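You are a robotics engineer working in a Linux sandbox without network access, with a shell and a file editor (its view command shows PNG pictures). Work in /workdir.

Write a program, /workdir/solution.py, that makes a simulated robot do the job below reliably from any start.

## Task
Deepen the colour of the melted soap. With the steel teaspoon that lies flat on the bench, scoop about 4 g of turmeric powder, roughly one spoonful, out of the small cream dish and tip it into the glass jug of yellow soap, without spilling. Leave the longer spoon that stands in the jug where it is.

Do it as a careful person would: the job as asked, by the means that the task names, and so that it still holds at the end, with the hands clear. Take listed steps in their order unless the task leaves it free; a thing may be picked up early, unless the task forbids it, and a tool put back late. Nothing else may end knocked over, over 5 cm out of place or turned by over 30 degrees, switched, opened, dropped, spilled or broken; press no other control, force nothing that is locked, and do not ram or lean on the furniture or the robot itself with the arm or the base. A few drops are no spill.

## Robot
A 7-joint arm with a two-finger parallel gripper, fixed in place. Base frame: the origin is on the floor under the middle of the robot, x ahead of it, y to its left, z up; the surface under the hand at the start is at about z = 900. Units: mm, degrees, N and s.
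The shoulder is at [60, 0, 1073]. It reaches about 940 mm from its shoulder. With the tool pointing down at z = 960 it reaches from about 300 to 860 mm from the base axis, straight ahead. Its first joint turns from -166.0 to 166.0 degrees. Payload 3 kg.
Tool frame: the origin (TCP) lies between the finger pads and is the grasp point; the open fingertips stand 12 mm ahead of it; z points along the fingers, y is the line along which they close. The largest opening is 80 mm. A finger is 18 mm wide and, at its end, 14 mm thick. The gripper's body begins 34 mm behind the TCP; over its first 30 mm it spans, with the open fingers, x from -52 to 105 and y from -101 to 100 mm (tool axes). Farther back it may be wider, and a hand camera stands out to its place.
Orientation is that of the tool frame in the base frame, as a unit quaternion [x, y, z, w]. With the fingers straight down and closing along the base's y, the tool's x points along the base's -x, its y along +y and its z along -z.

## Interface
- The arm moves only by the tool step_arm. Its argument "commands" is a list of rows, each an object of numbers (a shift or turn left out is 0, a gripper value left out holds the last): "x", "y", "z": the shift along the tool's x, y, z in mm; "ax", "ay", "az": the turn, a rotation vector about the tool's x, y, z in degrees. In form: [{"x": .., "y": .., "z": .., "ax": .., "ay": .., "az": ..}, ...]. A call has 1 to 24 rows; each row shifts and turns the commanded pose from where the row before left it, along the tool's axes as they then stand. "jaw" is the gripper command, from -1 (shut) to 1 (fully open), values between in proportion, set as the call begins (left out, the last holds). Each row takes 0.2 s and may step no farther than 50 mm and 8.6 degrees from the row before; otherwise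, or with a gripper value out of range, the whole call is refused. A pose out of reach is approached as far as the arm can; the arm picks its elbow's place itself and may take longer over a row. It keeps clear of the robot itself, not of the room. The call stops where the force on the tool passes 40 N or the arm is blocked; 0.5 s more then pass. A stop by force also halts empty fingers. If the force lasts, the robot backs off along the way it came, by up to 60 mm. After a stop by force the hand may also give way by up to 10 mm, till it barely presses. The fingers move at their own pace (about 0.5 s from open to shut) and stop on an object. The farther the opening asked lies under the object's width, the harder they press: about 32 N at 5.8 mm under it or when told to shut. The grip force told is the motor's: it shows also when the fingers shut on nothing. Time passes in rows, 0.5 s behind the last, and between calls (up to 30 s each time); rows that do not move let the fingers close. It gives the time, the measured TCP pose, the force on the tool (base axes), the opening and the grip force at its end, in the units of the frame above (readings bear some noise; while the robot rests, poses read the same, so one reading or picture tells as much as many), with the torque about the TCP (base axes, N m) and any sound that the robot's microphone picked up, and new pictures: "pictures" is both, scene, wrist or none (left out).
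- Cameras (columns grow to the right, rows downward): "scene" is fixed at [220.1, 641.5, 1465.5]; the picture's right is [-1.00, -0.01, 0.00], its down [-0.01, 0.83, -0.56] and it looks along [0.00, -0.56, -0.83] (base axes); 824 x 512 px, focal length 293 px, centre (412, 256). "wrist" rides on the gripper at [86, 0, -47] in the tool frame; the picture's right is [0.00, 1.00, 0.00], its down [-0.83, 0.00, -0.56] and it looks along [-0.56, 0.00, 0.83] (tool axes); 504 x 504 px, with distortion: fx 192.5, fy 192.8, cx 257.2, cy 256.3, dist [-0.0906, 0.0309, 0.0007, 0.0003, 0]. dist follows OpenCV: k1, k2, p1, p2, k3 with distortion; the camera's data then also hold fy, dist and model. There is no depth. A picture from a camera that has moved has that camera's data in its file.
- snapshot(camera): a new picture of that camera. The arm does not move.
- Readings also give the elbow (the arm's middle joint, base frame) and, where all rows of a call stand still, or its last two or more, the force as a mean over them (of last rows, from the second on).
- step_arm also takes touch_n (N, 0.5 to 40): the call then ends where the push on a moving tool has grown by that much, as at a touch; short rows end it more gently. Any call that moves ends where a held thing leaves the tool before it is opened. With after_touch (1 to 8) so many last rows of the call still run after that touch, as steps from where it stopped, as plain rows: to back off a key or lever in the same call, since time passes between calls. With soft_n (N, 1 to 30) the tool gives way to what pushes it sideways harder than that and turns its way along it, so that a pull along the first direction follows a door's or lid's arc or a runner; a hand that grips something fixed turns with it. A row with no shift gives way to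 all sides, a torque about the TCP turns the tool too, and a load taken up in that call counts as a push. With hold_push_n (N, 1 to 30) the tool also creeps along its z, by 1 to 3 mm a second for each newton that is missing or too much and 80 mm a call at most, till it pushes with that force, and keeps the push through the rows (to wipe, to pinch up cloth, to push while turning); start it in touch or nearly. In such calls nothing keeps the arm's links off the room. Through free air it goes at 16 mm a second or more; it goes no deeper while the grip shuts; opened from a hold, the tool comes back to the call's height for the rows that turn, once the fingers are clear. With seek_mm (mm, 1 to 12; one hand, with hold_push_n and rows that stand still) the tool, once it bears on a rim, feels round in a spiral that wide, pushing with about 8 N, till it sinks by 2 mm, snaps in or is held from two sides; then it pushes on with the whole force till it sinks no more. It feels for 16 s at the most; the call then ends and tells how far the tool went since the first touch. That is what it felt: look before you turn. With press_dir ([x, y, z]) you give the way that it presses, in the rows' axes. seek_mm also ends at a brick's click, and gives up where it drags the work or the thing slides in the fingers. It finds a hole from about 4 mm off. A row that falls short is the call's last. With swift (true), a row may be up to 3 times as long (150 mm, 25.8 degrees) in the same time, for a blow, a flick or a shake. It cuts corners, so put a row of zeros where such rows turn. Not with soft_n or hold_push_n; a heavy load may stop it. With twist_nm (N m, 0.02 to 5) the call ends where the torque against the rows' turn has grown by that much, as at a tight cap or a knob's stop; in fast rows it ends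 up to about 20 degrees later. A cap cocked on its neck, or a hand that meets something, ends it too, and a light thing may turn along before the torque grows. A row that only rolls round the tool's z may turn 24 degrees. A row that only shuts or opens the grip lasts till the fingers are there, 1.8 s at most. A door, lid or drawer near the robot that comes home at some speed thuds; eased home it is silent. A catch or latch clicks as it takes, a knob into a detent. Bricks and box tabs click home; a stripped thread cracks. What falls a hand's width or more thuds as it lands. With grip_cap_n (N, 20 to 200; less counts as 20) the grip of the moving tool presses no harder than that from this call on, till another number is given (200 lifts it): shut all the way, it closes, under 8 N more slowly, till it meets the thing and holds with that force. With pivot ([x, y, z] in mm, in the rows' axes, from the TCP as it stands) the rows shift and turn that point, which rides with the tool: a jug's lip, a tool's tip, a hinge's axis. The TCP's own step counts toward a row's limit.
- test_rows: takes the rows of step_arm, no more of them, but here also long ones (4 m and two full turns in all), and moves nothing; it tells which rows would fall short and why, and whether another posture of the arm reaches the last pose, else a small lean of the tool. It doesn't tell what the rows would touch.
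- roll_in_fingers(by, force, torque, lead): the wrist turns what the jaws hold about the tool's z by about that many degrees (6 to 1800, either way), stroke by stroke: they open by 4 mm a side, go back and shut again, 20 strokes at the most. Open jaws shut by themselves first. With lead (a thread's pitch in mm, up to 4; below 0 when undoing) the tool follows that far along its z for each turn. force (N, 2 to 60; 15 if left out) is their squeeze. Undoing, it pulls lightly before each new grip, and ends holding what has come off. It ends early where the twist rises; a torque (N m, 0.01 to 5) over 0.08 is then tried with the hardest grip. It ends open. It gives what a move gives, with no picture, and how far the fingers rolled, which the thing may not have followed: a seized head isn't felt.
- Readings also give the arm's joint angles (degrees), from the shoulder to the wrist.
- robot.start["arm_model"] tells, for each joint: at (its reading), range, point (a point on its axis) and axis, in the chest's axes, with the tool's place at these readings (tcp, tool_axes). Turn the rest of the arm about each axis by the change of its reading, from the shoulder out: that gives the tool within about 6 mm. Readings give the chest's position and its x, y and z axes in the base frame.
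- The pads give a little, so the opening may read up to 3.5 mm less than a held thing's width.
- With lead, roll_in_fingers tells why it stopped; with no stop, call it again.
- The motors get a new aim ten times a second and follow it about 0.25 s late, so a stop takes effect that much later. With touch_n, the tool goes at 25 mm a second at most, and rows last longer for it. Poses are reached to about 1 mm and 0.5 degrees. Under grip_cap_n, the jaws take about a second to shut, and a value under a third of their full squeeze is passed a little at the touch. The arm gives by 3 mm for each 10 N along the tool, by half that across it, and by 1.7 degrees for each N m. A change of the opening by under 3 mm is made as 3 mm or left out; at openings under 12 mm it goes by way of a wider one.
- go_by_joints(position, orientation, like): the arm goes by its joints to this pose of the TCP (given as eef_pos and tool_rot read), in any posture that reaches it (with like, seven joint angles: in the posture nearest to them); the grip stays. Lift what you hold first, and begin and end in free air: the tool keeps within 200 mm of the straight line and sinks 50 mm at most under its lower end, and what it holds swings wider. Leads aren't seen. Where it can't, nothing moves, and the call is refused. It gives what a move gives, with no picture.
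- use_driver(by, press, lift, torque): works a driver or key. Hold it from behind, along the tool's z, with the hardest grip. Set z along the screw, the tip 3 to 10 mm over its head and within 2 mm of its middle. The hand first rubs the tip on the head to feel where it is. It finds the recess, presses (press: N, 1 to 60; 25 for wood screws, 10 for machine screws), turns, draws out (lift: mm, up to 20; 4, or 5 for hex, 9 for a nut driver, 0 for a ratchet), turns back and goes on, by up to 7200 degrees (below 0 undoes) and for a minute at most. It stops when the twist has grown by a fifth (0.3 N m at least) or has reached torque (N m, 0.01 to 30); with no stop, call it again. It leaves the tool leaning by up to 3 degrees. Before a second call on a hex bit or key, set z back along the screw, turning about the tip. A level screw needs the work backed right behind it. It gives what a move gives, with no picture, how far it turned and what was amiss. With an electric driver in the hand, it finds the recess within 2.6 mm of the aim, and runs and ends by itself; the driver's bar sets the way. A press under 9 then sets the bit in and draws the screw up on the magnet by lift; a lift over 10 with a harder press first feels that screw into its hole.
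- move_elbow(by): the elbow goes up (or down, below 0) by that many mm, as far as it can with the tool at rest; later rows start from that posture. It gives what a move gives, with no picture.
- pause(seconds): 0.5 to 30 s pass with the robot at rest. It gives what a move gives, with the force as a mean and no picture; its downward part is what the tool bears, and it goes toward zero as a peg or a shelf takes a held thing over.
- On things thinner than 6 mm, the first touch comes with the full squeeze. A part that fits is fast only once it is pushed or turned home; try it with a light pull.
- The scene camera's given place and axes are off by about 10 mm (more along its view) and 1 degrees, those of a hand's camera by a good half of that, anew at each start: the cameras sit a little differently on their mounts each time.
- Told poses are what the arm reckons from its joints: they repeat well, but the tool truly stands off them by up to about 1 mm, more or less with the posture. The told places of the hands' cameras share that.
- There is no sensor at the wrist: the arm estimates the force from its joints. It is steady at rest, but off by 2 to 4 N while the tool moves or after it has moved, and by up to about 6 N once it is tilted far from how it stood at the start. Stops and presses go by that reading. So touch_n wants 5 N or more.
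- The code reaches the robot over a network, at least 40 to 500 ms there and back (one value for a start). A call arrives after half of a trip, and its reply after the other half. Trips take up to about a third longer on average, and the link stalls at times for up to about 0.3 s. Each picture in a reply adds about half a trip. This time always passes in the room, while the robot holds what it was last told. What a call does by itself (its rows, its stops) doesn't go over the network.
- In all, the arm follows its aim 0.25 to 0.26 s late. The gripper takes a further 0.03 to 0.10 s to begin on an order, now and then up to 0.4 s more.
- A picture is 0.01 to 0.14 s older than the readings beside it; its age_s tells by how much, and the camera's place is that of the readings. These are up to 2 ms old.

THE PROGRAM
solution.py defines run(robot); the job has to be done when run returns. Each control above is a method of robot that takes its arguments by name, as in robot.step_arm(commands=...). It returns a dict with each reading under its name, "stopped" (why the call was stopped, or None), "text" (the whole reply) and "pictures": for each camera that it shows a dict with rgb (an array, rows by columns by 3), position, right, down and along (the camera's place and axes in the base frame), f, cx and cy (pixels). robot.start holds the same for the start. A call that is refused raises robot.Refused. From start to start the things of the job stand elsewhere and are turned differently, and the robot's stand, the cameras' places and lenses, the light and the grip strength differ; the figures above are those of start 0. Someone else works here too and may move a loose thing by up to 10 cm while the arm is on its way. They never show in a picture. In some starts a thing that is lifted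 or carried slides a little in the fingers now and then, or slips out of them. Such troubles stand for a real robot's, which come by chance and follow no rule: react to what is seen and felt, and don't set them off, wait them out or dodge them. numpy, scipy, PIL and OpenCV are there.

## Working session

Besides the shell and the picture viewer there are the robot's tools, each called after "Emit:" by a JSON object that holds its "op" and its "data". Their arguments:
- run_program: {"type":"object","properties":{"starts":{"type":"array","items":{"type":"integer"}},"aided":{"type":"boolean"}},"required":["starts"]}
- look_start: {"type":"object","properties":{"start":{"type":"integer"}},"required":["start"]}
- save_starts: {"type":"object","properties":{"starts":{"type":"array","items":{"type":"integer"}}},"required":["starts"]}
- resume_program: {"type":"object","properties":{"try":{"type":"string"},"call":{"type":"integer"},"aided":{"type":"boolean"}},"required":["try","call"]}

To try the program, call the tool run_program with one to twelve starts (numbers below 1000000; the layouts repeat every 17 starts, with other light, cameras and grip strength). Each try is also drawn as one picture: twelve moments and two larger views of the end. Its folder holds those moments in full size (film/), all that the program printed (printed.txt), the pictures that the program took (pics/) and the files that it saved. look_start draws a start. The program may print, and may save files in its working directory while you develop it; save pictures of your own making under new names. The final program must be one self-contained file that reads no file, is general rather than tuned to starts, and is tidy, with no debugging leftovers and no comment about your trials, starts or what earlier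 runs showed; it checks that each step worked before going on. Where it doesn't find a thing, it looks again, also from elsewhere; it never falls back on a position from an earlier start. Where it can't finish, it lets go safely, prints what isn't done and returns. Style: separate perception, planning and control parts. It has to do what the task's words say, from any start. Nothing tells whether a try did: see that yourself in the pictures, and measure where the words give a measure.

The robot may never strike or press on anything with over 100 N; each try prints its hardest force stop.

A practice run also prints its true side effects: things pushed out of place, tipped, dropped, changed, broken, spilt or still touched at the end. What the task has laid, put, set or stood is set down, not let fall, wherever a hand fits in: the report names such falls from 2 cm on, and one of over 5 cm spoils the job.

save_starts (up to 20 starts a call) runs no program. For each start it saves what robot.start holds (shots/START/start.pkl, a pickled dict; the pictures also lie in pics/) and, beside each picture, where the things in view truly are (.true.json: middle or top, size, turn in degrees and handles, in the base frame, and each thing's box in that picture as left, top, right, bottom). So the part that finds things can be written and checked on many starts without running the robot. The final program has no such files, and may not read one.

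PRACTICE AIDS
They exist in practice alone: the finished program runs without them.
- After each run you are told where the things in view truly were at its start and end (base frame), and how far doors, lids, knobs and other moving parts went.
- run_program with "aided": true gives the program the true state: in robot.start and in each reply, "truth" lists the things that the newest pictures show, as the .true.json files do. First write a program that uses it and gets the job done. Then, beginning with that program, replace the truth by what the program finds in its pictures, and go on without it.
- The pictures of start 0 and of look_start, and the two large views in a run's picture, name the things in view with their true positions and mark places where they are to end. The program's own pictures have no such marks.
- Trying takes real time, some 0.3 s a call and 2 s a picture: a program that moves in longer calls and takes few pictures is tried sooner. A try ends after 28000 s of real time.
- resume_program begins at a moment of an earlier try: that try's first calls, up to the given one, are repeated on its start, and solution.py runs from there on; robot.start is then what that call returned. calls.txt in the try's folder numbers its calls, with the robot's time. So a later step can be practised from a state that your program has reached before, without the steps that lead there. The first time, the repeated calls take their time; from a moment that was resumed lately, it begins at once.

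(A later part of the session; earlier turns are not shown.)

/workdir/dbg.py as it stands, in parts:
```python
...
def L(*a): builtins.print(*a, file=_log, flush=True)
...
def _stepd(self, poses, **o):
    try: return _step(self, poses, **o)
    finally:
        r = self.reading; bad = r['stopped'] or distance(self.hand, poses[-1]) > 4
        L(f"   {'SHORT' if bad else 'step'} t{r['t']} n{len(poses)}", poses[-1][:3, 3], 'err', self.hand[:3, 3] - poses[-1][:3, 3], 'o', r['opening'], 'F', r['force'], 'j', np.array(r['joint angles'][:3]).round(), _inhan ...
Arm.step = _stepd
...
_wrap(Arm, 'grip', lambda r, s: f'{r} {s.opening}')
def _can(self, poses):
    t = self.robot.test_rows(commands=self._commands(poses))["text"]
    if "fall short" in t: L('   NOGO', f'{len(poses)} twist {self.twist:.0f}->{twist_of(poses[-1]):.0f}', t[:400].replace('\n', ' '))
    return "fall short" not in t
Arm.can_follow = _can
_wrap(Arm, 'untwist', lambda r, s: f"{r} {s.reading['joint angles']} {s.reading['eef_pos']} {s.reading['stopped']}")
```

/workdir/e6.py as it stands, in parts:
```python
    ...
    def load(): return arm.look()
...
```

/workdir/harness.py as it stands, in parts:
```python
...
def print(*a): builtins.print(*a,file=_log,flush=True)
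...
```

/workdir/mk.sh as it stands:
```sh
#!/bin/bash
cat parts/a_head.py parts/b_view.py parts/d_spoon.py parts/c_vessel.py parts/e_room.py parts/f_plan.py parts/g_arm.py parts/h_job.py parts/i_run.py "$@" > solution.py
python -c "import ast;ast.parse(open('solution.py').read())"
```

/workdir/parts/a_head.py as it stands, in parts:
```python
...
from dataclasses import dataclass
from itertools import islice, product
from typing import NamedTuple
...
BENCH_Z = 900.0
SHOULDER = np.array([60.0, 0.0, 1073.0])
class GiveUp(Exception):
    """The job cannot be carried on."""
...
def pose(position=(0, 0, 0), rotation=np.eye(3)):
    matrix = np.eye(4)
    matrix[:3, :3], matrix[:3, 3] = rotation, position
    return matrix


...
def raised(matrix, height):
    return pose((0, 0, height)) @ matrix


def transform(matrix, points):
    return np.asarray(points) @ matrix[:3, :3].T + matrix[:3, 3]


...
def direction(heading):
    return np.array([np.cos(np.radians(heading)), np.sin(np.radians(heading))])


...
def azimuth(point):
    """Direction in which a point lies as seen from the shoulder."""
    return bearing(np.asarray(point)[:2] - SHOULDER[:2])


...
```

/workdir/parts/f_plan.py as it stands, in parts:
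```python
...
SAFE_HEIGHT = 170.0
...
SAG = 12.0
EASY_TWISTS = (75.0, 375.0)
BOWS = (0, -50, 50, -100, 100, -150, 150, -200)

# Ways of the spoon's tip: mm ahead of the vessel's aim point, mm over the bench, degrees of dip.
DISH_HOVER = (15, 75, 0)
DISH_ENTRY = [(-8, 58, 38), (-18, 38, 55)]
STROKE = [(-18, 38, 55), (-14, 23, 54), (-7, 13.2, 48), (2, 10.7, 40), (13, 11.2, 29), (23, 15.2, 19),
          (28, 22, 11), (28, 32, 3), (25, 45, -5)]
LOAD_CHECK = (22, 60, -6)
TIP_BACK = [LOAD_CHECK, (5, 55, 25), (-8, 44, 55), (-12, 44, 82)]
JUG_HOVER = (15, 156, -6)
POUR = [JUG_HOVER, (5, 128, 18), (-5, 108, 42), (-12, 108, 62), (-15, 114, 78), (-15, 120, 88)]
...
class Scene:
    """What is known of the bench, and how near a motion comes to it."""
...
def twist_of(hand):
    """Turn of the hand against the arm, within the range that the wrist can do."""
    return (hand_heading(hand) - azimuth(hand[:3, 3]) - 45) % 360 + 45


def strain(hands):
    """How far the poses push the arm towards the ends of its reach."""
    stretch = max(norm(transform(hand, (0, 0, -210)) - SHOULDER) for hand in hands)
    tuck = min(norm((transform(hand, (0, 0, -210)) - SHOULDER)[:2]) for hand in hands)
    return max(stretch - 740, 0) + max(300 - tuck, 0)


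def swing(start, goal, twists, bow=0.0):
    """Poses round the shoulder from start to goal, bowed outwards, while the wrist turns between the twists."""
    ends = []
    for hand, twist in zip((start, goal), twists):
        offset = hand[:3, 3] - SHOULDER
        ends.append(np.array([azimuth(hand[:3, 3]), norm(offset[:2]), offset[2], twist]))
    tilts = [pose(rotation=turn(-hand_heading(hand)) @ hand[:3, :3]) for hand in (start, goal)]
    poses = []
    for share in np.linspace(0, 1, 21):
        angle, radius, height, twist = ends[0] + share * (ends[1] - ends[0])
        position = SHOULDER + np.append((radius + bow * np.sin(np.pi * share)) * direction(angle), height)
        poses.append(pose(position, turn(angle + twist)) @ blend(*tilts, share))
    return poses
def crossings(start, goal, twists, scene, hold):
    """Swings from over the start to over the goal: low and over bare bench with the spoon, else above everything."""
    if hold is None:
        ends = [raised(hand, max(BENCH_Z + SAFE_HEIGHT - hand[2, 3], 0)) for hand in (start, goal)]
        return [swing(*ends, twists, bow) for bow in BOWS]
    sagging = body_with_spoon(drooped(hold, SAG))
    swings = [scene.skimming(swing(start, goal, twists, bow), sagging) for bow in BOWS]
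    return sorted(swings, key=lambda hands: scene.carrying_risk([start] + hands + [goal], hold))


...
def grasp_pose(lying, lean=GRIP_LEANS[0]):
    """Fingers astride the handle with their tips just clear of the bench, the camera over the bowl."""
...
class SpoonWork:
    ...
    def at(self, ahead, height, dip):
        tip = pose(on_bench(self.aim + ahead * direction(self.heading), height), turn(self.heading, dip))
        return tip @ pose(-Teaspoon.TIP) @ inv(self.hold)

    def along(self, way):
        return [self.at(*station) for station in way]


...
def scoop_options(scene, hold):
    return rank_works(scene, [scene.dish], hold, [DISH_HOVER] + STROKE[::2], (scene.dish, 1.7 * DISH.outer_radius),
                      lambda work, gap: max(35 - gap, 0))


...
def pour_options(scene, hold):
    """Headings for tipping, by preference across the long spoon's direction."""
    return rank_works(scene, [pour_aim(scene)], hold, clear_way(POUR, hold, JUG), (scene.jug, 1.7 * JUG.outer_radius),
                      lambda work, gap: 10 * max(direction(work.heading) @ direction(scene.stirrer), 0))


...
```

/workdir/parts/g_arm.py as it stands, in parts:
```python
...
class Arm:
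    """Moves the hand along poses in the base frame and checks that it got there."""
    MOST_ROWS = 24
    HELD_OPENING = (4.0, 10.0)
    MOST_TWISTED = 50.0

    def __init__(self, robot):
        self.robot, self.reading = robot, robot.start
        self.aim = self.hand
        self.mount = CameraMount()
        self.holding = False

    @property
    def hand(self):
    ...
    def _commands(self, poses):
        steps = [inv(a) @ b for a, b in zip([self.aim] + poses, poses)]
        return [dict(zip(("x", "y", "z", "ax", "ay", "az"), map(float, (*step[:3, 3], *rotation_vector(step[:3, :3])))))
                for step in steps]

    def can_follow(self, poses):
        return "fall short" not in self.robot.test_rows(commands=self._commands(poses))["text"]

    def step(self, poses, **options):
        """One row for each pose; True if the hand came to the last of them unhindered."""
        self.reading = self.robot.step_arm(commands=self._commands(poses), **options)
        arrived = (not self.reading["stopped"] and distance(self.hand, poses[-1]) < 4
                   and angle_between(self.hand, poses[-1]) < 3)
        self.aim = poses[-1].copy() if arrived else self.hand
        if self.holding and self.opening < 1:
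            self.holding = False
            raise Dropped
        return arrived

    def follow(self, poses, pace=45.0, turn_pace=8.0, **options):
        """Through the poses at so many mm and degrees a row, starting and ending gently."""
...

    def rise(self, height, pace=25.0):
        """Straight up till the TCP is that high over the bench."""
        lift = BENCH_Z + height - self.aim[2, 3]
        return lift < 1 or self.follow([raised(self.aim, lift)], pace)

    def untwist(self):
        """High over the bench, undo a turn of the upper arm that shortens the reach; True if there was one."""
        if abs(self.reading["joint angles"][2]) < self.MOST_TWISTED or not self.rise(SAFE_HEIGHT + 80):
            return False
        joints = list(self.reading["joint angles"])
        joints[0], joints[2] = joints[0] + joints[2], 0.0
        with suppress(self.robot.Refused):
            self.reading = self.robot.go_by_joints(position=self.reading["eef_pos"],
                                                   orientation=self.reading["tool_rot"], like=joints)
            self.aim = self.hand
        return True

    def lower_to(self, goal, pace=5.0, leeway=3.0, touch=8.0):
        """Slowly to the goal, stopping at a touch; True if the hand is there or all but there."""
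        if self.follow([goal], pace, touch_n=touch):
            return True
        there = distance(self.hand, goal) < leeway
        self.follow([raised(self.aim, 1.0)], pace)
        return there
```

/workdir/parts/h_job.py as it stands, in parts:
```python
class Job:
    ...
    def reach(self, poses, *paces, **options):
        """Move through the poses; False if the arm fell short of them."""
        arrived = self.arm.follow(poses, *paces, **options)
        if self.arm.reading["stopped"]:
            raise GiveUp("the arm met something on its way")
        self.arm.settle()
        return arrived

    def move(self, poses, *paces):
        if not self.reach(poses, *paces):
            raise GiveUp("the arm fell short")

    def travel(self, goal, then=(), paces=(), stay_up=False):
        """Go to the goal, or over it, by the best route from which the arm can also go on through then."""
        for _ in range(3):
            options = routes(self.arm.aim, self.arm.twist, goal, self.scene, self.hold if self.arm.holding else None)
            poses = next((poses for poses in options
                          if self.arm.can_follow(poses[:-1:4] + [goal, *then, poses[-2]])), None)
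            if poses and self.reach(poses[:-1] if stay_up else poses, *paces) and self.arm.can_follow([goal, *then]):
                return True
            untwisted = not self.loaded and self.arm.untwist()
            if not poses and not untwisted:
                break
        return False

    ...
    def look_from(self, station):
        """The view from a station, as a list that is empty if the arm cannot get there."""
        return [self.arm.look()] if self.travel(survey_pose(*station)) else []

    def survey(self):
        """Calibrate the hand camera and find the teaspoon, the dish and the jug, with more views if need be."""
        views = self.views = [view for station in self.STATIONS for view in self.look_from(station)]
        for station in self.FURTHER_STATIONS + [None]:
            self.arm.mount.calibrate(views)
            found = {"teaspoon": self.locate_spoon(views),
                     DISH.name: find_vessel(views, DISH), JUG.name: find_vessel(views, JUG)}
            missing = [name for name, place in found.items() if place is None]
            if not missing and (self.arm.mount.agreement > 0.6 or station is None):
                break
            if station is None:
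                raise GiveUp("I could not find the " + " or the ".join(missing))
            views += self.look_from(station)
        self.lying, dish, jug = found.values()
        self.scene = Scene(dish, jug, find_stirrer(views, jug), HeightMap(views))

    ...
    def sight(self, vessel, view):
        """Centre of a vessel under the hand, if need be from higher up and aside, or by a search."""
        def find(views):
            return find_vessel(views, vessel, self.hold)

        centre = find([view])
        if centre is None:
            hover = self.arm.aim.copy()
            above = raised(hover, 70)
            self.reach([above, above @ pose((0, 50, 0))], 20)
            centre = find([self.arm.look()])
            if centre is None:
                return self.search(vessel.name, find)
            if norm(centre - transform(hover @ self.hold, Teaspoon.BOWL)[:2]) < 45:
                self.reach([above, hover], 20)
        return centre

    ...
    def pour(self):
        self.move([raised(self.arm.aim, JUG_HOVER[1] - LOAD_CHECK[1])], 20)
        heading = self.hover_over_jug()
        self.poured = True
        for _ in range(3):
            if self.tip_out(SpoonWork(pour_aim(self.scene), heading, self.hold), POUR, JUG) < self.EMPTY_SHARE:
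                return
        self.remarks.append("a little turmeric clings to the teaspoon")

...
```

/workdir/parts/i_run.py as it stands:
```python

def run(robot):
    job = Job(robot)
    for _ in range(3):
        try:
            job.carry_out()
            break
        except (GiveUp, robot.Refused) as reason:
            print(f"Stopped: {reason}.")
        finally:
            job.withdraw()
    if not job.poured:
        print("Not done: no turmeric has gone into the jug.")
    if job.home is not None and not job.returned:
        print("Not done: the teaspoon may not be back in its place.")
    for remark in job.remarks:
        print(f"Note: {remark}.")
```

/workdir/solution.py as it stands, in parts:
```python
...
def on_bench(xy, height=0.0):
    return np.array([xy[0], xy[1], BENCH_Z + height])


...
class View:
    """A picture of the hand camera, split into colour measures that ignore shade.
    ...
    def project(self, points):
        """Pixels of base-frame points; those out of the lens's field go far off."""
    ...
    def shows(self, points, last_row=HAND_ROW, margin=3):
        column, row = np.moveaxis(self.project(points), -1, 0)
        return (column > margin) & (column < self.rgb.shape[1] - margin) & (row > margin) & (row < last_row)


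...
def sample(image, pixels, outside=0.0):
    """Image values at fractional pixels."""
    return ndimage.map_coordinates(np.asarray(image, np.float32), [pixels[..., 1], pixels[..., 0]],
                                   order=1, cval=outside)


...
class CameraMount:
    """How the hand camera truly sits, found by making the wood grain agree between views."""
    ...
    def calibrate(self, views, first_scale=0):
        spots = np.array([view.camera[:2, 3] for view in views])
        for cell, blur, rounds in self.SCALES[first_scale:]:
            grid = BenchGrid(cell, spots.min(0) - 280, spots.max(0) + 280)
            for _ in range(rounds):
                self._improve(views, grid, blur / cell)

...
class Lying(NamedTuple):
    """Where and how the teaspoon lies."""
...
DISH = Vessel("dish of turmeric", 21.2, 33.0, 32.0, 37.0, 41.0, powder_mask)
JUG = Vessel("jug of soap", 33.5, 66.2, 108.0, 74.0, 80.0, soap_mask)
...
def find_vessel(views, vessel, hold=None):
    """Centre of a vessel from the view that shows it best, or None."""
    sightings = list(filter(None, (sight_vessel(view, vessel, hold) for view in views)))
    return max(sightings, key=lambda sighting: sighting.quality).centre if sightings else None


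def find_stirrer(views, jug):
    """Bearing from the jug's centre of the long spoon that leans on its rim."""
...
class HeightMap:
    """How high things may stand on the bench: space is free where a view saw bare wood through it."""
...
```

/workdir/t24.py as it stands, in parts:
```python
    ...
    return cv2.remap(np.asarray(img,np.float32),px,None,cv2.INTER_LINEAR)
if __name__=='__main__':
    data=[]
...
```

```bash
cd /workdir && python - <<'EOF'
p='parts/f_plan.py'; s=open(p).read()
s=s.replace('''EASY_TWISTS = (75.0, 375.0)
''','''EASY_TWISTS = (75.0, 375.0)
# The wrist's middle, from the TCP: mm back along the tool's z and aside from it.
WRIST_BACK, WRIST_ASIDE = 210.0, 88.0
# Distances of the wrist from the shoulder: to aim for, to plan with and to stop at.
# At 719 mm the elbow is straight, and past that it does not bend again by itself.
EASY_SPAN, PLANNED_SPAN, MOST_SPAN = 706.0, 712.0, 716.0
''')
s=s.replace('''def strain(hands):
    """How far the poses push the arm towards the ends of its reach."""
    stretch = max(norm(transform(hand, (0, 0, -210)) - SHOULDER) for hand in hands)
    tuck = min(norm((transform(hand, (0, 0, -210)) - SHOULDER)[:2]) for hand in hands)
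    return max(stretch - 740, 0) + max(300 - tuck, 0)
''','''def strain(hands):
    """How far the poses push the arm towards the ends of its reach."""
    wrists = np.array([transform(hand, (0, 0, -WRIST_BACK)) for hand in hands]) - SHOULDER
    return max(norm(wrists, axis=1).max() - 740, 0) + max(300 - norm(wrists[:, :2], axis=1).min(), 0)


def span(hand):
    """How far the wrist has to be from the shoulder, at the least."""
    x, y, z = transform(inv(hand), SHOULDER)
    return np.hypot(np.hypot(x, y) - WRIST_ASIDE, z + WRIST_BACK)


def drawn_in(hand, most=EASY_SPAN):
    """The pose, shifted towards the shoulder as far as the arm's reach needs."""
    inwards = pose((*-2 * direction(azimuth(hand[:3, 3])), 0))
    while span(hand) > most:
        hand = inwards @ hand
    return hand
''')
s=s.replace("ends = [raised(hand, max(BENCH_Z + SAFE_HEIGHT - hand[2, 3], 0)) for hand in (start, goal)]",
            "ends = [drawn_in(raised(hand, max(BENCH_Z + SAFE_HEIGHT - hand[2, 3], 0))) for hand in (start, goal)]")
open(p,'w').write(s)

p='parts/a_head.py'; s=open(p).read()
s=s.replace("from itertools import islice, product","from itertools import islice, product, takewhile")
open(p,'w').write(s)

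p='parts/g_arm.py'; s=open(p).read()
s=s.replace("    MOST_TWISTED = 50.0\n","    # Degrees of the upper arm's turn and of the elbow's bend beyond which the posture shortens the reach.\n    MOST_TWISTED, LEAST_BENT = 50.0, 30.0\n")
s=s.replace('''    def can_follow(self, poses):
        return "fall short" not in self.robot.test_rows(commands=self._commands(poses))["text"]
''','''    def _within(self, most_span, poses):
        """The poses before the first one that stretches the arm too far."""
        most_span = max(most_span, span(self.aim))
        return list(takewhile(lambda hand: span(hand) <= most_span, poses))

    def can_follow(self, poses):
        return (len(self._within(PLANNED_SPAN, poses)) == len(poses)
                and "fall short" not in self.robot.test_rows(commands=self._commands(poses))["text"])
''')
s=s.replace('''        self.reading = self.robot.step_arm(commands=self._commands(poses), **options)
''','''        commands = self._commands(self._within(MOST_SPAN, poses) or [self.aim])
        self.reading = self.robot.step_arm(commands=commands, **options)
''')
old=s[s.index("    def rise(self"):s.index("    def lower_to(")]
new='''    def rise(self, height, pace=25.0):
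        """Up till the TCP is that high over the bench."""
        lift = BENCH_Z + height - self.aim[2, 3]
        if lift > 1:
            self.follow([drawn_in(raised(self.aim, lift))], pace)

    def mend_posture(self):
        """High over the bench, undo a twisted upper arm or a straightened elbow; True if there was need to."""
        _, _, twisted, bent, *_ = self.reading["joint angles"]
        if abs(twisted) < self.MOST_TWISTED and bent > self.LEAST_BENT:
            return False
        self.rise(SAFE_HEIGHT + 80)
        goal = drawn_in(raised(self.aim, max(BENCH_Z + SAFE_HEIGHT + 80 - self.aim[2, 3], 0)), EASY_SPAN - 30)
        first, second, twisted, bent, *wrist = self.reading["joint angles"]
        with suppress(self.robot.Refused):
            self.reading = self.robot.go_by_joints(position=goal[:3, 3].tolist(),
                                                   orientation=Rotation.from_matrix(goal[:3, :3]).as_quat().tolist(),
                                                   like=[first + twisted, second, 0.0, max(bent, 65.0), *wrist])
            self.aim = self.hand
        return True

'''
s=s.replace(old,new)
open(p,'w').write(s)

p='parts/h_job.py'; s=open(p).read()
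s=s.replace("self.arm.untwist()","self.arm.mend_posture()").replace("untwisted","mended")
s=s.replace("above = raised(hover, 70)","above = drawn_in(raised(hover, 70))")
s=s.replace("self.move([raised(self.arm.aim, JUG_HOVER[1] - LOAD_CHECK[1])], 20)","self.move([drawn_in(raised(self.arm.aim, JUG_HOVER[1] - LOAD_CHECK[1]))], 20)")
s=s.replace('''        views = self.views = [view for station in self.STATIONS for view in self.look_from(station)]
''','''        views = self.views = [view for station in self.STATIONS for view in self.look_from(station)]
        if not views:
            raise GiveUp("the arm cannot get round to look at the bench")
''')
open(p,'w').write(s)

p='parts/i_run.py'; s=open(p).read()
s=s.replace("except (GiveUp, robot.Refused) as reason:","except (GiveUp, robot.Refused, ValueError) as reason:")
open(p,'w').write(s)

s=open('dbg.py').read()
s=s.replace("'untwist'","'mend_posture'").replace("np.array(r['joint angles'][:3])","np.array(r['joint angles'][:4])")
s=s.replace('''def _can(self, poses):
''','''def _can(self, poses):
    if len(self._within(PLANNED_SPAN, poses)) < len(poses):
        L('   FAR', f'{self.twist:.0f}->{twist_of(poses[-1]):.0f}', [round(span(p)) for p in poses]); return False
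''')
open('dbg.py','w').write(s)
EOF
grep -n "rise(" parts/*.py; ./mk.sh
cat > t39.py <<'EOF'
import json, glob, sys
from PIL import Image
exec(open('solution.py').read())
np.set_printoptions(precision=1, suppress=True, linewidth=200)
def scene_of(d):
    mount=CameraMount(); views=[]
    for f in sorted(glob.glob(d+'/pics/*_wrist.json'))[1:5]:
        pic=json.load(open(f)); pic['rgb']=np.array(Image.open(f[:-4]+'png').convert('RGB')); views.append(View(pic,np.eye(4),mount))
    mount.calibrate(views); jug=find_vessel(views,JUG)
    return Scene(find_vessel(views,DISH),jug,find_stirrer(views,jug),HeightMap(views))
if __name__=='__main__':
    import pickle
    scenes={}
    hold=inv(grasp_pose(Lying()))@Lying().pose
    for d in sorted(glob.glob('runs/03[34]_*'),key=lambda d:int(d.split('start')[1])%17):
        lay=int(d.split('start')[1])%17; sc=scene_of(d)
        so=scoop_options(sc,hold); po=pour_options(sc,hold)
        m=lambda w,way:round(max(span(h) for h in w.along(way)))
        print(lay,'dish r',round(norm(sc.dish-SHOULDER[:2])),[(round(w.heading-azimuth(w.aim)),m(w,[DISH_HOVER]+STROKE),m(w,TIP_BACK)) for w in so[:5]],'| jug',[(round(w.heading-azimuth(w.aim)),m(w,POUR)) for w in po[:4]],flush=True)
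EOF
python t39.py
```

```text
parts/g_arm.py:94:    def rise(self, height, pace=25.0):
parts/g_arm.py:105:        self.rise(SAFE_HEIGHT + 80)
parts/h_job.py:73:        self.arm.rise(SAFE_HEIGHT + 50)
parts/h_job.py:126:            self.arm.rise(LOW_HEIGHT)
parts/h_job.py:155:        self.arm.rise(120)
parts/h_job.py:282:                    self.arm.rise(120)
parts/h_job.py:288:        self.arm.rise(SAFE_HEIGHT)
parts/h_job.py:342:            self.arm.rise(SAFE_HEIGHT + 50)
0 dish r 703 [(75, 650, 691), (85, 635, 658), (115, 686, 690), (95, 646, 646), (105, 667, 669)] | jug [(275, 569), (265, 569), (255, 593), (245, 615)]
1 dish r 619 [(345, 646, 766), (335, 638, 750), (355, 649, 774), (365, 649, 774), (155, 661, 669)] | jug [(265, 569), (275, 569), (255, 593), (245, 615)]
2 dish r 724 [(85, 655, 678), (95, 667, 666), (75, 671, 712), (105, 687, 690), (315, 717, 806)] | jug [(275, 660), (265, 660), (255, 684), (85, 660)]
3 dish r 341 [(275, 290, 327), (265, 309, 306), (285, 307, 360), (255, 327, 327), (295, 323, 390)] | jug [(255, 593), (245, 615), (265, 569), (235, 635)]
4 dish r 518 [(275, 456, 484), (265, 470, 469), (285, 472, 517), (255, 490, 491), (295, 488, 550)] | jug [(265, 614), (255, 638), (275, 614), (245, 660)]
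5 dish r 774 [(275, 704, 726), (285, 720, 760), (265, 715, 715), (295, 736, 793), (305, 751, 825)] | jug [(265, 662), (275, 662), (255, 686), (95, 662)]
6 dish r 416 [(275, 359, 392), (265, 375, 373), (285, 375, 425), (255, 395, 395), (295, 392, 456)] | jug [(265, 614), (255, 637), (275, 614), (245, 659)]
7 dish r 404 [(275, 347, 381), (265, 364, 362), (285, 364, 414), (255, 383, 384), (295, 380, 445)] | jug [(265, 568), (275, 568), (255, 592), (245, 614)]
8 dish r 580 [(365, 612, 736), (375, 608, 728), (355, 612, 736), (345, 608, 728), (335, 601, 712)] | jug [(235, 619), (245, 600), (225, 636), (215, 650)]
9 dish r 478 [(315, 479, 569), (325, 492, 593), (355, 513, 635), (365, 513, 635), (335, 502, 612)] | jug [(265, 614), (255, 638), (275, 614), (245, 660)]
10 dish r 563 [(285, 514, 559), (295, 530, 591), (305, 546, 622), (315, 560, 650), (325, 573, 674)] | jug [(255, 593), (265, 569), (245, 615), (235, 634)]
11 dish r 393 [(275, 338, 372), (265, 355, 352), (285, 354, 404), (255, 374, 374), (295, 371, 436)] | jug [(265, 614), (275, 614), (255, 638), (245, 660)]
12 dish r 444 [(275, 385, 416), (265, 401, 399), (285, 401, 450), (255, 420, 421), (295, 418, 481)] | jug [(275, 569), (265, 569), (255, 592), (245, 614)]
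13 dish r 729 [(285, 676, 717), (275, 660, 683), (295, 692, 750), (265, 672, 671), (255, 692, 694)] | jug [(275, 616), (265, 616), (255, 640), (245, 662)]
14 dish r 759 [(275, 690, 712), (75, 706, 746), (285, 706, 746), (295, 722, 779), (85, 690, 712)] | jug [(265, 663), (275, 664), (255, 687), (95, 663)]
15 dish r 452 [(305, 441, 518), (315, 455, 545), (355, 489, 610), (365, 489, 610), (325, 468, 568)] | jug [(265, 567), (275, 567), (255, 591), (245, 613)]
16 dish r 486 [(275, 425, 454), (265, 440, 438), (285, 441, 488), (255, 460, 461), (295, 458, 520)] | jug [(265, 661), (275, 661), (255, 685), (95, 661)]
```

```bash
cd /workdir && ./mk.sh dbg.py && cat > sl.sh <<'EOF'
#!/bin/bash
# short log
grep -v -E "^mend_posture False|^   step|^follow_slide same" $1/log.txt | sed -e 's/(1 is at the shoulder)//; s/; another posture.*//; s/; no clear.*//; s/would fall short: //' | cut -c1-${2:-170} | awk '/^   (NOGO|FAR)/{n++; if(n>1) next} !/^   (NOGO|FAR)/{if(n>1) print "   ... " n " refusals"; n=0} {print}'
cat $1/printed.txt
EOF
chmod +x sl.sh
```

```text
(no output)
```

Emit:
{"op": "resume_program", "data": {"try": "046_start1068", "call": 153, "aided": true}}

```text
start 1068: the program ran to its end; ended at 338 s after 153 calls; force stops 0; side effects: none; picture: runs/048_start1068/film.png
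truly, at the start (base frame, mm): teaspoon middle [52.0, 692.0, 907.0], turned -78.0 degrees; small dish middle [329.0, 709.0, 916.0], turned 79.0 degrees; glass measuring jug middle [558.0, 532.0, 954.0], turned 152.0 degrees; kitchen scale tare button middle [208.0, 745.0, 919.0], slid to -0.0 (shut 0.0, open 2.0)
truly, at the end (base frame, mm): teaspoon middle [8.0, 739.0, 907.0], turned -138.0 degrees; small dish middle [329.0, 709.0, 916.0], turned 79.0 degrees; glass measuring jug middle [558.0, 532.0, 954.0], turned 152.0 degrees; kitchen scale tare button middle [208.0, 745.0, 919.0], slid to -0.0 (shut 0.0, open 2.0); microwave time dial middle [64.0, 1014.0, 1046.0], turned to 0.0 degrees (shut 0.0, open 330.0); kitchen scale middle [229.0, 845.0, 909.0], turned -45.0 degrees; microwave start button middle [86.0, 1005.0, 946.0], slid to -0.0 (shut 0.0, open 2.0); microwave stop button middle [55.0, 1036.0, 946.0], slid to -0.0 (shut 0.0, open 2.0)
truly, parts that move: kitchen scale tare button slides from 0 (shut) to 2 (open) mm: -0 at the start, -0 to -0 on the way, -0 at the end; microwave start button slides from 0 (shut) to 2 (open) mm: -0 at the start, -0 to -0 on the way, -0 at the end; microwave stop button slides from 0 (shut) to 2 (open) mm: -0 at the start, -0 to -0 on the way, -0 at the end; microwave door turns from 0 (shut) to 100 (open) degrees: 0 at the start, 0 to 0 on the way, 0 at the end; microwave time dial turns from 0 (shut) to 330 (open) degrees: 0 at the start, 0 to 0 on the way, 0 at the end
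Stopped: the hand cannot get at the teaspoon's place.
```

```bash
cd /workdir && ./sl.sh runs/048_start1068
```

```text
  look 0 lookfrom ('teasp', [8.0, 739.0, 907.0], -123.0, 5) ('small', [329.0, 709.0, 916.0], 79.0, 0)
  look 1 lookfrom ('teasp', [8.0, 739.0, 907.0], -123.0, 5) ('small', [329.0, 709.0, 916.0], 79.0, 0)
  look 2 lookfrom ('teasp', [8.0, 739.0, 907.0], -123.0, 5) ('small', [329.0, 709.0, 916.0], 79.0, 0)
  look 3 lookfrom ('teasp', [8.0, 739.0, 907.0], -123.0, 5) ('small', [329.0, 709.0, 916.0], 79.0, 0)
   FAR 275->230 [507, 547, 586, 626, 666, 705, 717, 705]
   ... 8 refusals
  look 4 lookfrom ('teasp', [8.0, 739.0, 907.0], -123.0, 5) ('small', [329.0, 709.0, 916.0], 79.0, 0)
survey spoon [  8.3 741.6 237.2   6.5] dish [329.  711.4] jug [542.4 542.6] stir 42 mount [ 6.   4.  -7.9  0.5  0.   0.1] 0.95
   FAR 270->144 [578, 615, 649, 675, 694, 706, 717, 714, 706]
   ... 8 refusals
  look 5 approachspoon ('teasp', [8.0, 739.0, 907.0], -123.0, 5) ('small', [329.0, 709.0, 916.0], 79.0, 0)
  look 6 approachspoon ('teasp', [8.0, 739.0, 907.0], -123.0, 5) ('small', [329.0, 709.0, 916.0], 79.0, 0)
approach_spoon True [  8.3 741.1 236.9   2.6] mount [ 6.   4.2 -7.5  0.5  0.1  0. ]
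grip True 6.5
pick_up None
scoop RAISED BadHold()
   FAR 144->144 [657, 669, 681, 694, 706, 719, 719, 714, 713, 719]
   ... 8 refusals
   SHORT t144.3 n6 [ 25.9 756.9 960.1] err [-1.5  0.4  4. ] o 0.0 F [-0.9, 0.8, 0.6] j [88. 50.  7. 58.]  stopped in row 5: the held thing left the tool; the commanded po
lay_down RAISED Dropped()
  look 7 search ('teasp', [25.0, 756.0, 907.0], -127.0, 13) ('small', [329.0, 709.0, 916.0], 79.0, 0)
search [ 25.4 758.1 233.2 -13.8  -0.   -0. ]
spoon_is_home True
   FAR 134->142 [705, 705, 704, 704, 705, 705, 731, 728, 705]
   ... 8 refusals
  look 8 approachspoon ('teasp', [25.0, 756.0, 907.0], -127.0, 13) ('small', [329.0, 709.0, 916.0], 79.0, 0)
  look 9 approachspoon ('teasp', [25.0, 756.0, 907.0], -127.0, 13) ('small', [329.0, 709.0, 916.0], 79.0, 0)
approach_spoon True [ 25.6 757.9 233.  -15.9] mount [ 6.   4.3 -7.4  0.5  0.1  0. ]
   SHORT t159.0 n4 [ 59.8 803.4 942. ] err [-3.6 -4.7  0.6] o 23.9 F [-0.9, -0.4, 0.0] j [87. 60.  7. 45.]   2, 74.5, 39.6] elbow: [65.0, 313.8, 1163.0] joints allow a tu
level_spoon None
   FAR 143->142 [705, 705, 705, 705, 705, 705, 731, 727, 705]
   ... 8 refusals
  look 10 approachspoon ('teasp', [25.0, 756.0, 907.0], -127.0, 13) ('small', [329.0, 709.0, 916.0], 79.0, 0)
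  look 11 approachspoon ('teasp', [25.0, 756.0, 907.0], -127.0, 13) ('small', [329.0, 709.0, 916.0], 79.0, 0)
approach_spoon True [ 25.4 758.1 233.1 -15.9] mount [ 6.   4.3 -7.4  0.5  0.1  0. ]
   SHORT t170.3 n4 [ 59.6 803.7 942. ] err [-3.7 -4.6  0.2] o 23.9 F [-0.8, -0.7, 0.1] j [88. 60.  6. 44.]   4, 74.9, 39.3] elbow: [62.9, 314.8, 1160.0] joints allow a tu
level_spoon None
   FAR 143->142 [705, 705, 705, 705, 705, 705, 731, 728, 705]
   ... 8 refusals
  look 12 approachspoon ('teasp', [25.0, 756.0, 907.0], -127.0, 13) ('small', [329.0, 709.0, 916.0], 79.0, 0)
  look 13 approachspoon ('teasp', [25.0, 756.0, 907.0], -127.0, 13) ('small', [329.0, 709.0, 916.0], 79.0, 0)
approach_spoon True [ 25.4 757.9 233.  -15.7] mount [ 6.   4.4 -7.4  0.6  0.1  0. ]
grip True 6.2
pick_up None
scoop RAISED BadHold()
   FAR 141->144 [674, 682, 691, 700, 709, 719, 719, 714, 713, 719]
   ... 8 refusals
  look 14 laydown ('teasp', [8.0, 741.0, 961.0], -141.0, 23) ('small', [329.0, 709.0, 916.0], 79.0, 0)
measure_hold tip [-4.8  2.7 11.8] ypr [  3.5  -3.6 -16.5] q0.74
   SHORT t192.8 n10 [ 24.5 751.6 921.7] err [ 1.8  4.  29.7] o 6.2 F [-0.8, -0.2, -1.0] j [88. 62.  9. 38.] in [23.6  0.2  4.5]  , 51.8] elbow: [62.0, 317.0, 1150.0] join
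   FAR 128->156 [720, 730, 738, 744, 748, 749, 747, 744, 722, 749]
   ... 224 refusals
lay_down RAISED GiveUp("the hand cannot get at the teaspoon's place")
   FAR 128->142 [720, 728, 736, 743, 749, 754, 751, 748, 713, 754]
   ... 240 refusals
lay_down RAISED GiveUp("the hand cannot get at the teaspoon's place")
   SHORT t198.1 n7 [  28.1  715.6 1070. ] err [ -1.1   7.9 -23.2] o 0.0 F [-0.8, -0.9, 0.1] j [86. 47. 10. 51.]  stopped in row 6: the held thing left the tool; the comma
  look 15 lookfrom ('teasp', [-12.0, 779.0, 907.0], -177.0, 18) ('small', [329.0, 709.0, 916.0], 79.0, 0)
  look 16 lookfrom ('teasp', [-12.0, 779.0, 907.0], -177.0, 18) ('small', [329.0, 709.0, 916.0], 79.0, 0)
  look 17 lookfrom ('teasp', [-12.0, 779.0, 907.0], -177.0, 18) ('small', [329.0, 709.0, 916.0], 79.0, 0)
  look 18 lookfrom ('teasp', [-12.0, 779.0, 907.0], -177.0, 18) ('small', [329.0, 709.0, 916.0], 79.0, 0)
   FAR 275->230 [507, 546, 586, 626, 666, 705, 717, 705]
   ... 8 refusals
  look 19 lookfrom ('teasp', [-12.0, 779.0, 907.0], -177.0, 18) ('small', [329.0, 709.0, 916.0], 79.0, 0)
survey spoon [-10.7 782.9 182.3  17.3] dish [329.2 712.3] jug [542.8 542.2] stir 204 mount [ 5.9  3.7 -8.4  0.4  0.   0.1] 0.95
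  look 20 approachspoon ('teasp', [-12.0, 779.0, 907.0], -177.0, 18) ('small', [329.0, 709.0, 916.0], 79.0, 0)
  look 21 approachspoon ('teasp', [-12.0, 779.0, 907.0], -177.0, 18) ('small', [329.0, 709.0, 916.0], 79.0, 0)
approach_spoon True [-11.6 781.6 182.4  14.4] mount [ 6.3  3.8 -7.8  0.5  0.   0.1]
level_spoon None
  look 22 approachspoon ('teasp', [-12.0, 777.0, 907.0], -177.0, 0) ('small', [329.0, 709.0, 916.0], 79.0, 0)
  look 23 approachspoon ('teasp', [-12.0, 777.0, 907.0], -177.0, 0) ('small', [329.0, 709.0, 916.0], 79.0, 0)
approach_spoon True [-11.1 779.3 182.6  -2.5] mount [ 6.3  3.7 -7.9  0.4  0.   0.1]
grip True 6.5
pick_up None
   SHORT t272.0 n15 [392.9 666.6 979.9] err [-274.8  -57.9  -30.2] o 0.0 F [0.1, 0.7, -0.1] j [ 79.  19.   3. 112.]  stopped in row 7: the held thing left the tool; the c
go_to_work RAISED Dropped()
scoop RAISED Dropped()
  look 24 search ('teasp', [59.0, 678.0, 907.0], 174.0, 5) ('small', [329.0, 709.0, 916.0], 79.0, 0)
search [ 59.6 679.7 173.7   1.2   0.   -0. ]
spoon_is_home False
  look 25 approachspoon ('teasp', [59.0, 678.0, 907.0], 174.0, 5) ('small', [329.0, 709.0, 916.0], 79.0, 0)
  look 26 approachspoon ('teasp', [59.0, 678.0, 907.0], 174.0, 5) ('small', [329.0, 709.0, 916.0], 79.0, 0)
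approach_spoon True [ 59.6 679.5 173.7   3.6] mount [ 6.3  3.8 -7.9  0.4  0.   0.1]
grip True 6.2
pick_up None
go_to_work twist 75 of [75, 275, 285, 295, 85, 305]
  look 27 hoveroverdish ('teasp', [374.0, 680.0, 972.0], 145.0, 5) ('small', [329.0, 709.0, 916.0], 79.0, 0)
measure_hold tip [ 0.4 -0.3  1.4] ypr [ 0.4 -0.9  2.2] q0.96
sight [328.7 711.6]
  look 28 stroke ('teasp', [376.0, 676.0, 994.0], 145.0, 56) ('small', [329.0, 709.0, 916.0], 79.0, 0)
  look 29 stroke ('teasp', [366.0, 683.0, 949.0], 144.0, 6) ('small', [329.0, 709.0, 916.0], 79.0, 0)
powder_share 0.89
scoop None
   FAR 80->268 [663, 685, 702, 713, 713, 703, 698, 699, 702, 710, 718, 723, 703]
   ... 16 refusals
go_to_work twist 85 of [275, 265, 85, 255, 95, 285]
  look 30 hoveroverjug ('teasp', [604.0, 513.0, 1045.0], 133.0, 6) ('small', [329.0, 709.0, 916.0], 79.0, 0)
sight [540.9 542. ]
  look 31 tipout ('teasp', [603.0, 511.0, 1045.0], 132.0, 5) ('small', [329.0, 709.0, 916.0], 79.0, 0)
measure_hold tip [-2.3 -1.1 -0.2] ypr [-0.1 -0.   2.1] q0.71
powder_share 0.00
pour None
   FAR 90->144 [682, 585, 514, 506, 587, 710, 710, 706, 713, 710]
   ... 8 refusals
  look 32 laydown ('teasp', [11.0, 741.0, 936.0], -138.0, 4) ('small', [329.0, 709.0, 916.0], 79.0, 0)
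measure_hold tip [-7.  -1.4 -6.4] ypr [-0.1  3.7  0.1] q0.97
lay_down None
  look 33 search ('teasp', [8.0, 739.0, 907.0], -138.0, 0) ('small', [329.0, 709.0, 916.0], 79.0, 0)
search [  8.6 741.  222.5   0.1  -0.   -0. ]
spoon_is_home True
Stopped: the hand cannot get at the teaspoon's place.
```

```bash
cd /workdir && cat parts/c_vessel.py
```

```text
@dataclass(frozen=True)
class Vessel:
    """A round vessel: its contents show where their disc lies within the rim."""
    name: str
    level: float
    fill_radius: float
    height: float
    mouth_radius: float
    outer_radius: float
    contents: callable


def powder_mask(view):
    return view.warmth > 0.55


def soap_mask(view):
    pale_yellow = (smooth(view.tint, 0.8) > 0.055) & (view.warmth > 0.1) & (view.light > -0.6)
    return pale_yellow & ~ndimage.binary_dilation(view.warmth > 0.7, iterations=3)


DISH = Vessel("dish of turmeric", 21.2, 33.0, 32.0, 37.0, 41.0, powder_mask)
JUG = Vessel("jug of soap", 33.5, 66.2, 108.0, 74.0, 80.0, soap_mask)


@dataclass
class Sighting:
    centre: np.ndarray
    misfit: float
    coverage: float

    @property
    def quality(self):
        return self.coverage / (0.5 + self.misfit)


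def convex_outline(blob, view):
    """Pixels round the convex hull of a blob, without those that the frame or the hand cuts off."""
    contour = np.vstack(cv2.findContours(blob.astype(np.uint8), cv2.RETR_EXTERNAL, cv2.CHAIN_APPROX_NONE)[0])
    hull = cv2.convexHull(contour)
    pixels = contour[:, 0].astype(float)
    pixels = pixels[[cv2.pointPolygonTest(hull, tuple(pixel), True) < 1.2 for pixel in pixels]]
    outward = pixels - pixels.mean(0)
    pixels += 0.5 * outward / (norm(outward, axis=1, keepdims=True) + 1e-6)
    return pixels[(pixels.min(1) > 2) & (pixels[:, 0] < view.rgb.shape[1] - 3) & (pixels[:, 1] < View.HAND_ROW - 3)]


def fit_vessel(view, vessel, blob, hidden, most_misfit):
    """Place a vessel so that its contents would have the outline of the blob."""
    outline = convex_outline(blob, view)
    outline = outline[sample(ndimage.binary_dilation(hidden, iterations=3), outline) == 0]
    if len(outline) < 25:
        return None
    low, high = view.cast(outline, vessel.level), view.cast(outline, vessel.height)
    if not 0.8 < np.ptp(low, axis=0).max() / vessel.fill_radius < 2.8:
        return None

    def gaps(centre):
        return np.maximum(norm(low - centre, axis=1) - vessel.fill_radius,
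                          norm(high - centre, axis=1) - vessel.mouth_radius)

    fit = least_squares(gaps, (low.mean(0) + high.mean(0)) / 2, loss="cauchy")
    ring = np.array([direction(angle) for angle in range(0, 360, 15)])
    inside = np.concatenate([fit.x + ring * vessel.fill_radius * share for share in (0.3, 0.6, 0.85)])
    pixels = view.project([on_bench(xy, vessel.level) for xy in inside])
    open_to_view = norm(view.cast(pixels, vessel.height) - fit.x, axis=1) < vessel.mouth_radius - 2
    coverage = (sample(blob | hidden, pixels) * open_to_view).mean()
    filled = coverage / max(open_to_view.mean(), 1e-3)
    misfit = np.percentile(np.abs(fit.fun), 70) * 40 / vessel.mouth_radius
    return Sighting(fit.x, misfit, coverage) if filled > 0.6 and coverage > 0.25 and misfit < most_misfit else None


def sight_vessel(view, vessel, hold=None):
    """The most convincing appearance of a vessel in one view, looking past a held spoon, or None."""
    hidden = np.zeros(view.wood.shape, bool) if hold is None else spoon_silhouette(view, view.hand @ hold, 2)
    mask = ndimage.binary_opening(vessel.contents(view)) & ~hidden
    mask[View.HAND_ROW:] = hidden[View.FINGER_ROW:] = False
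    sightings = []
    for bridge in (1, 9):
        labels, _ = ndimage.label(ndimage.binary_dilation(mask | hidden, iterations=bridge))
        sizes = np.bincount(labels[mask], minlength=1)
        sightings += [fit_vessel(view, vessel, mask & (labels == label), hidden, 1.6 if hold is None else 3.5)
                      for label in np.flatnonzero(sizes > 120)]
    return max(filter(None, sightings), key=lambda sighting: sighting.quality, default=None)


def find_vessel(views, vessel, hold=None):
    """Centre of a vessel from the view that shows it best, or None."""
    sightings = list(filter(None, (sight_vessel(view, vessel, hold) for view in views)))
    return max(sightings, key=lambda sighting: sighting.quality).centre if sightings else None


def find_stirrer(views, jug):
    """Bearing from the jug's centre of the long spoon that leans on its rim."""
    bearings = np.arange(0, 360, 3)
    along = np.linspace(0, 1, 16)[:, None]
    scores = np.zeros(len(bearings))
    for view in views:
        for index, angle in enumerate(bearings):
            line = on_bench(jug + 15 * direction(angle), 45) + along * np.append(55 * direction(angle), 62)
            side = np.append(9 * direction(angle + 90), 0)
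            if view.shows(line).all():
                for image in (view.light, view.warmth):
                    middle, left, right = [sample(image, view.project(line + k * side)) for k in (0, 1, -1)]
                    scores[index] += np.minimum(np.minimum(abs(middle - left), abs(middle - right)), 0.3).mean()
    return bearings[ndimage.gaussian_filter1d(scores, 1, mode="wrap").argmax()]
```

```bash
cd /workdir && sed -n '/^def slid/,/^def /p' parts/d_spoon.py | head -20; sed -n '/^def measure_hold/,$p' parts/d_spoon.py; cat t26.py
```

```text
def slid(hold, values):
    """A hold after the spoon has shifted along its own axes and turned about the grip."""
    grip = Teaspoon.edge(np.clip(inv(hold)[:1, 3], -60, 20), 0)[0]
    return hold @ pose(grip + values[:3], turn(*values[3:])) @ pose(-grip)


def measure_hold(view, hold):
def measure_hold(view, hold):
    """Pose of the held spoon in the tool frame, and the share of its outline that confirms it."""
    outline, spread = Teaspoon.outline(), np.array([6.0, 0.7, 1.0, 1.5, 6.0, 8.0])
    best = (None, -1.0)
    for slide, dip in [(0, 0)] + [(s, d) for s in (0, -7, 7, -14, 14) for d in (0, -10, 10, 22) if s or d]:
        guess = slid(hold, np.array([slide, 0, 0, 0, dip, 0.0]))
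        values, confirmed = fit_outline([view], outline, outline[:, 0] > -5,
                                        lambda view, values: view.hand @ slid(guess, values),
                                        np.zeros(6), spread, (10, 6, 4, 2.5, 2))
        if confirmed > best[1]:
            best = (slid(guess, values), confirmed)
        if confirmed > 0.8:
            break
    return best


def follow_slide(view, hold):
    """The hold, brought up to date if the spoon has clearly slid; this works against any background."""
    outline = Teaspoon.outline()
    slides = np.mgrid[-8:4.1:0.5, -2:10.1:0.5].reshape(2, -1).T
    holds = [slid(hold, np.array([along, 0, 0, 0, dip, 0])) for along, dip in slides]
    pixels = view.project([transform(view.hand @ trial, outline) for trial in holds])
    across = 1.2 * np.array([outward_normals(ring) for ring in pixels])
    steps = [sample(channel, pixels + across) - sample(channel, pixels - across)
             for channel in np.moveaxis(np.log(view.rgb + 20), -1, 0)]
    contrast = np.minimum(norm(steps, axis=0), 0.35)[:, outline[:, 0] > 5].mean(1)
    along, dip = slides[contrast.argmax()]
    return holds[contrast.argmax()] if contrast.max() > 0.27 and (dip >= 2 or along <= -2.5) else hold


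def spoon_silhouette(view, spoon, grow=0.0):
    outline = Teaspoon.outline()
    outline[:, :2] += grow * outward_normals(outline)
    mask = np.zeros(view.wood.shape, np.uint8)
    cv2.fillPoly(mask, [view.project(transform(spoon, outline)).round().astype(np.int32)], 1)
    return mask > 0


def powder_share(view, hold):
    """Share of the held spoon's bowl that is covered with turmeric."""
    x = np.linspace(30, 66, 19)
    points = np.vstack([Teaspoon.edge(x, side) for side in np.linspace(-0.85, 0.85, 11)])
    areas = np.tile(Teaspoon.edge(x, 1)[:, 1], 11)
    return np.average(sample(powder_mask(view), view.project(transform(view.hand @ hold, points))), weights=areas)

import sys,glob,pickle,cv2,numpy as np
ims=[]
for a in sys.argv[2:]:
    d,n=a.split(':'); f=glob.glob(f'runs/{d}/snap{int(n):02d}_*.pkl')[0]
    im=pickle.load(open(f,'rb'))[1]['pictures']['wrist']['rgb'][:400,52:452,::-1].copy(); cv2.putText(im,a[4:]+f.split('_')[-1][:-4],(2,16),0,.55,(0,0,255),2); ims.append(im)
k=int(sys.argv[1])
while len(ims)%k: ims.append(ims[0]*0)
cv2.imwrite('v/a.png',np.vstack([np.hstack(ims[i:i+k]) for i in range(0,len(ims),k)]))
```

```bash
cd /workdir && cat > t40.py <<'EOF'
import json, glob, sys, pickle
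exec(open('solution.py').read().split('import pickle, builtins')[0])
np.set_printoptions(precision=2, suppress=True, linewidth=200)
def scores_of(view, jug):
    bearings = np.arange(0, 360, 3); along = np.linspace(0, 1, 16)[:, None]; scores = np.zeros(len(bearings))
    for index, angle in enumerate(bearings):
        line = on_bench(jug + 15 * direction(angle), 45) + along * np.append(55 * direction(angle), 62)
        side = np.append(9 * direction(angle + 90), 0)
        if view.shows(line).all():
            for image in (view.light, view.warmth):
                middle, left, right = [sample(image, view.project(line + k * side)) for k in (0, 1, -1)]
                scores[index] += np.minimum(np.minimum(abs(middle - left), abs(middle - right)), 0.3).mean()
    return ndimage.gaussian_filter1d(scores, 1, mode='wrap')
tiles=[]
for ids in (range(0,5), range(15,20)):
    mount=CameraMount(); views=[]
    for i in ids:
        r,s=pickle.load(open(glob.glob(f'runs/048_start1068/snap{i:02d}_*')[0],'rb'))
        views.append(View(s['pictures']['wrist'],np.eye(4),mount))
    mount.calibrate(views); jug=find_vessel(views,JUG); print(jug)
    S=np.array([scores_of(v,jug) for v in views])
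    print('42:',S[:,14],'204:',S[:,68], 'argmax', S.argmax(1)*3, S.max(1))
    row=[]
    for v in views[:4]:
        im=np.clip(v.rgb,0,255).astype(np.uint8)[:,:,::-1].copy()
        c=v.project([on_bench(jug,70)])[0]
        M=np.array([[2.2,0,160-2.2*c[0]],[0,2.2,160-2.2*c[1]]]); im=cv2.warpAffine(im,M,(320,320))
        for a,col in ((42,(0,255,0)),(204,(0,0,255))):
            for p in v.project([on_bench(jug+15*direction(a),45), on_bench(jug+70*direction(a),107)]): cv2.circle(im,tuple((M@np.r_[p,1]).astype(int)),2,col,-1)
        row.append(im)
    tiles.append(np.hstack(row))
cv2.imwrite('v/a.png',np.vstack(tiles))
EOF
python t40.py
```

```text
[542.46 542.57]
42: [0.21 0.16 0.   0.   0.  ] 204: [0.   0.01 0.02 0.01 0.  ] argmax [ 42  45 153 168   0] [0.21 0.18 0.07 0.03 0.  ]
[542.83 542.19]
42: [0.21 0.05 0.   0.   0.  ] 204: [0.   0.26 0.02 0.01 0.  ] argmax [ 42 204 153 168   0] [0.21 0.26 0.07 0.03 0.  ]
```

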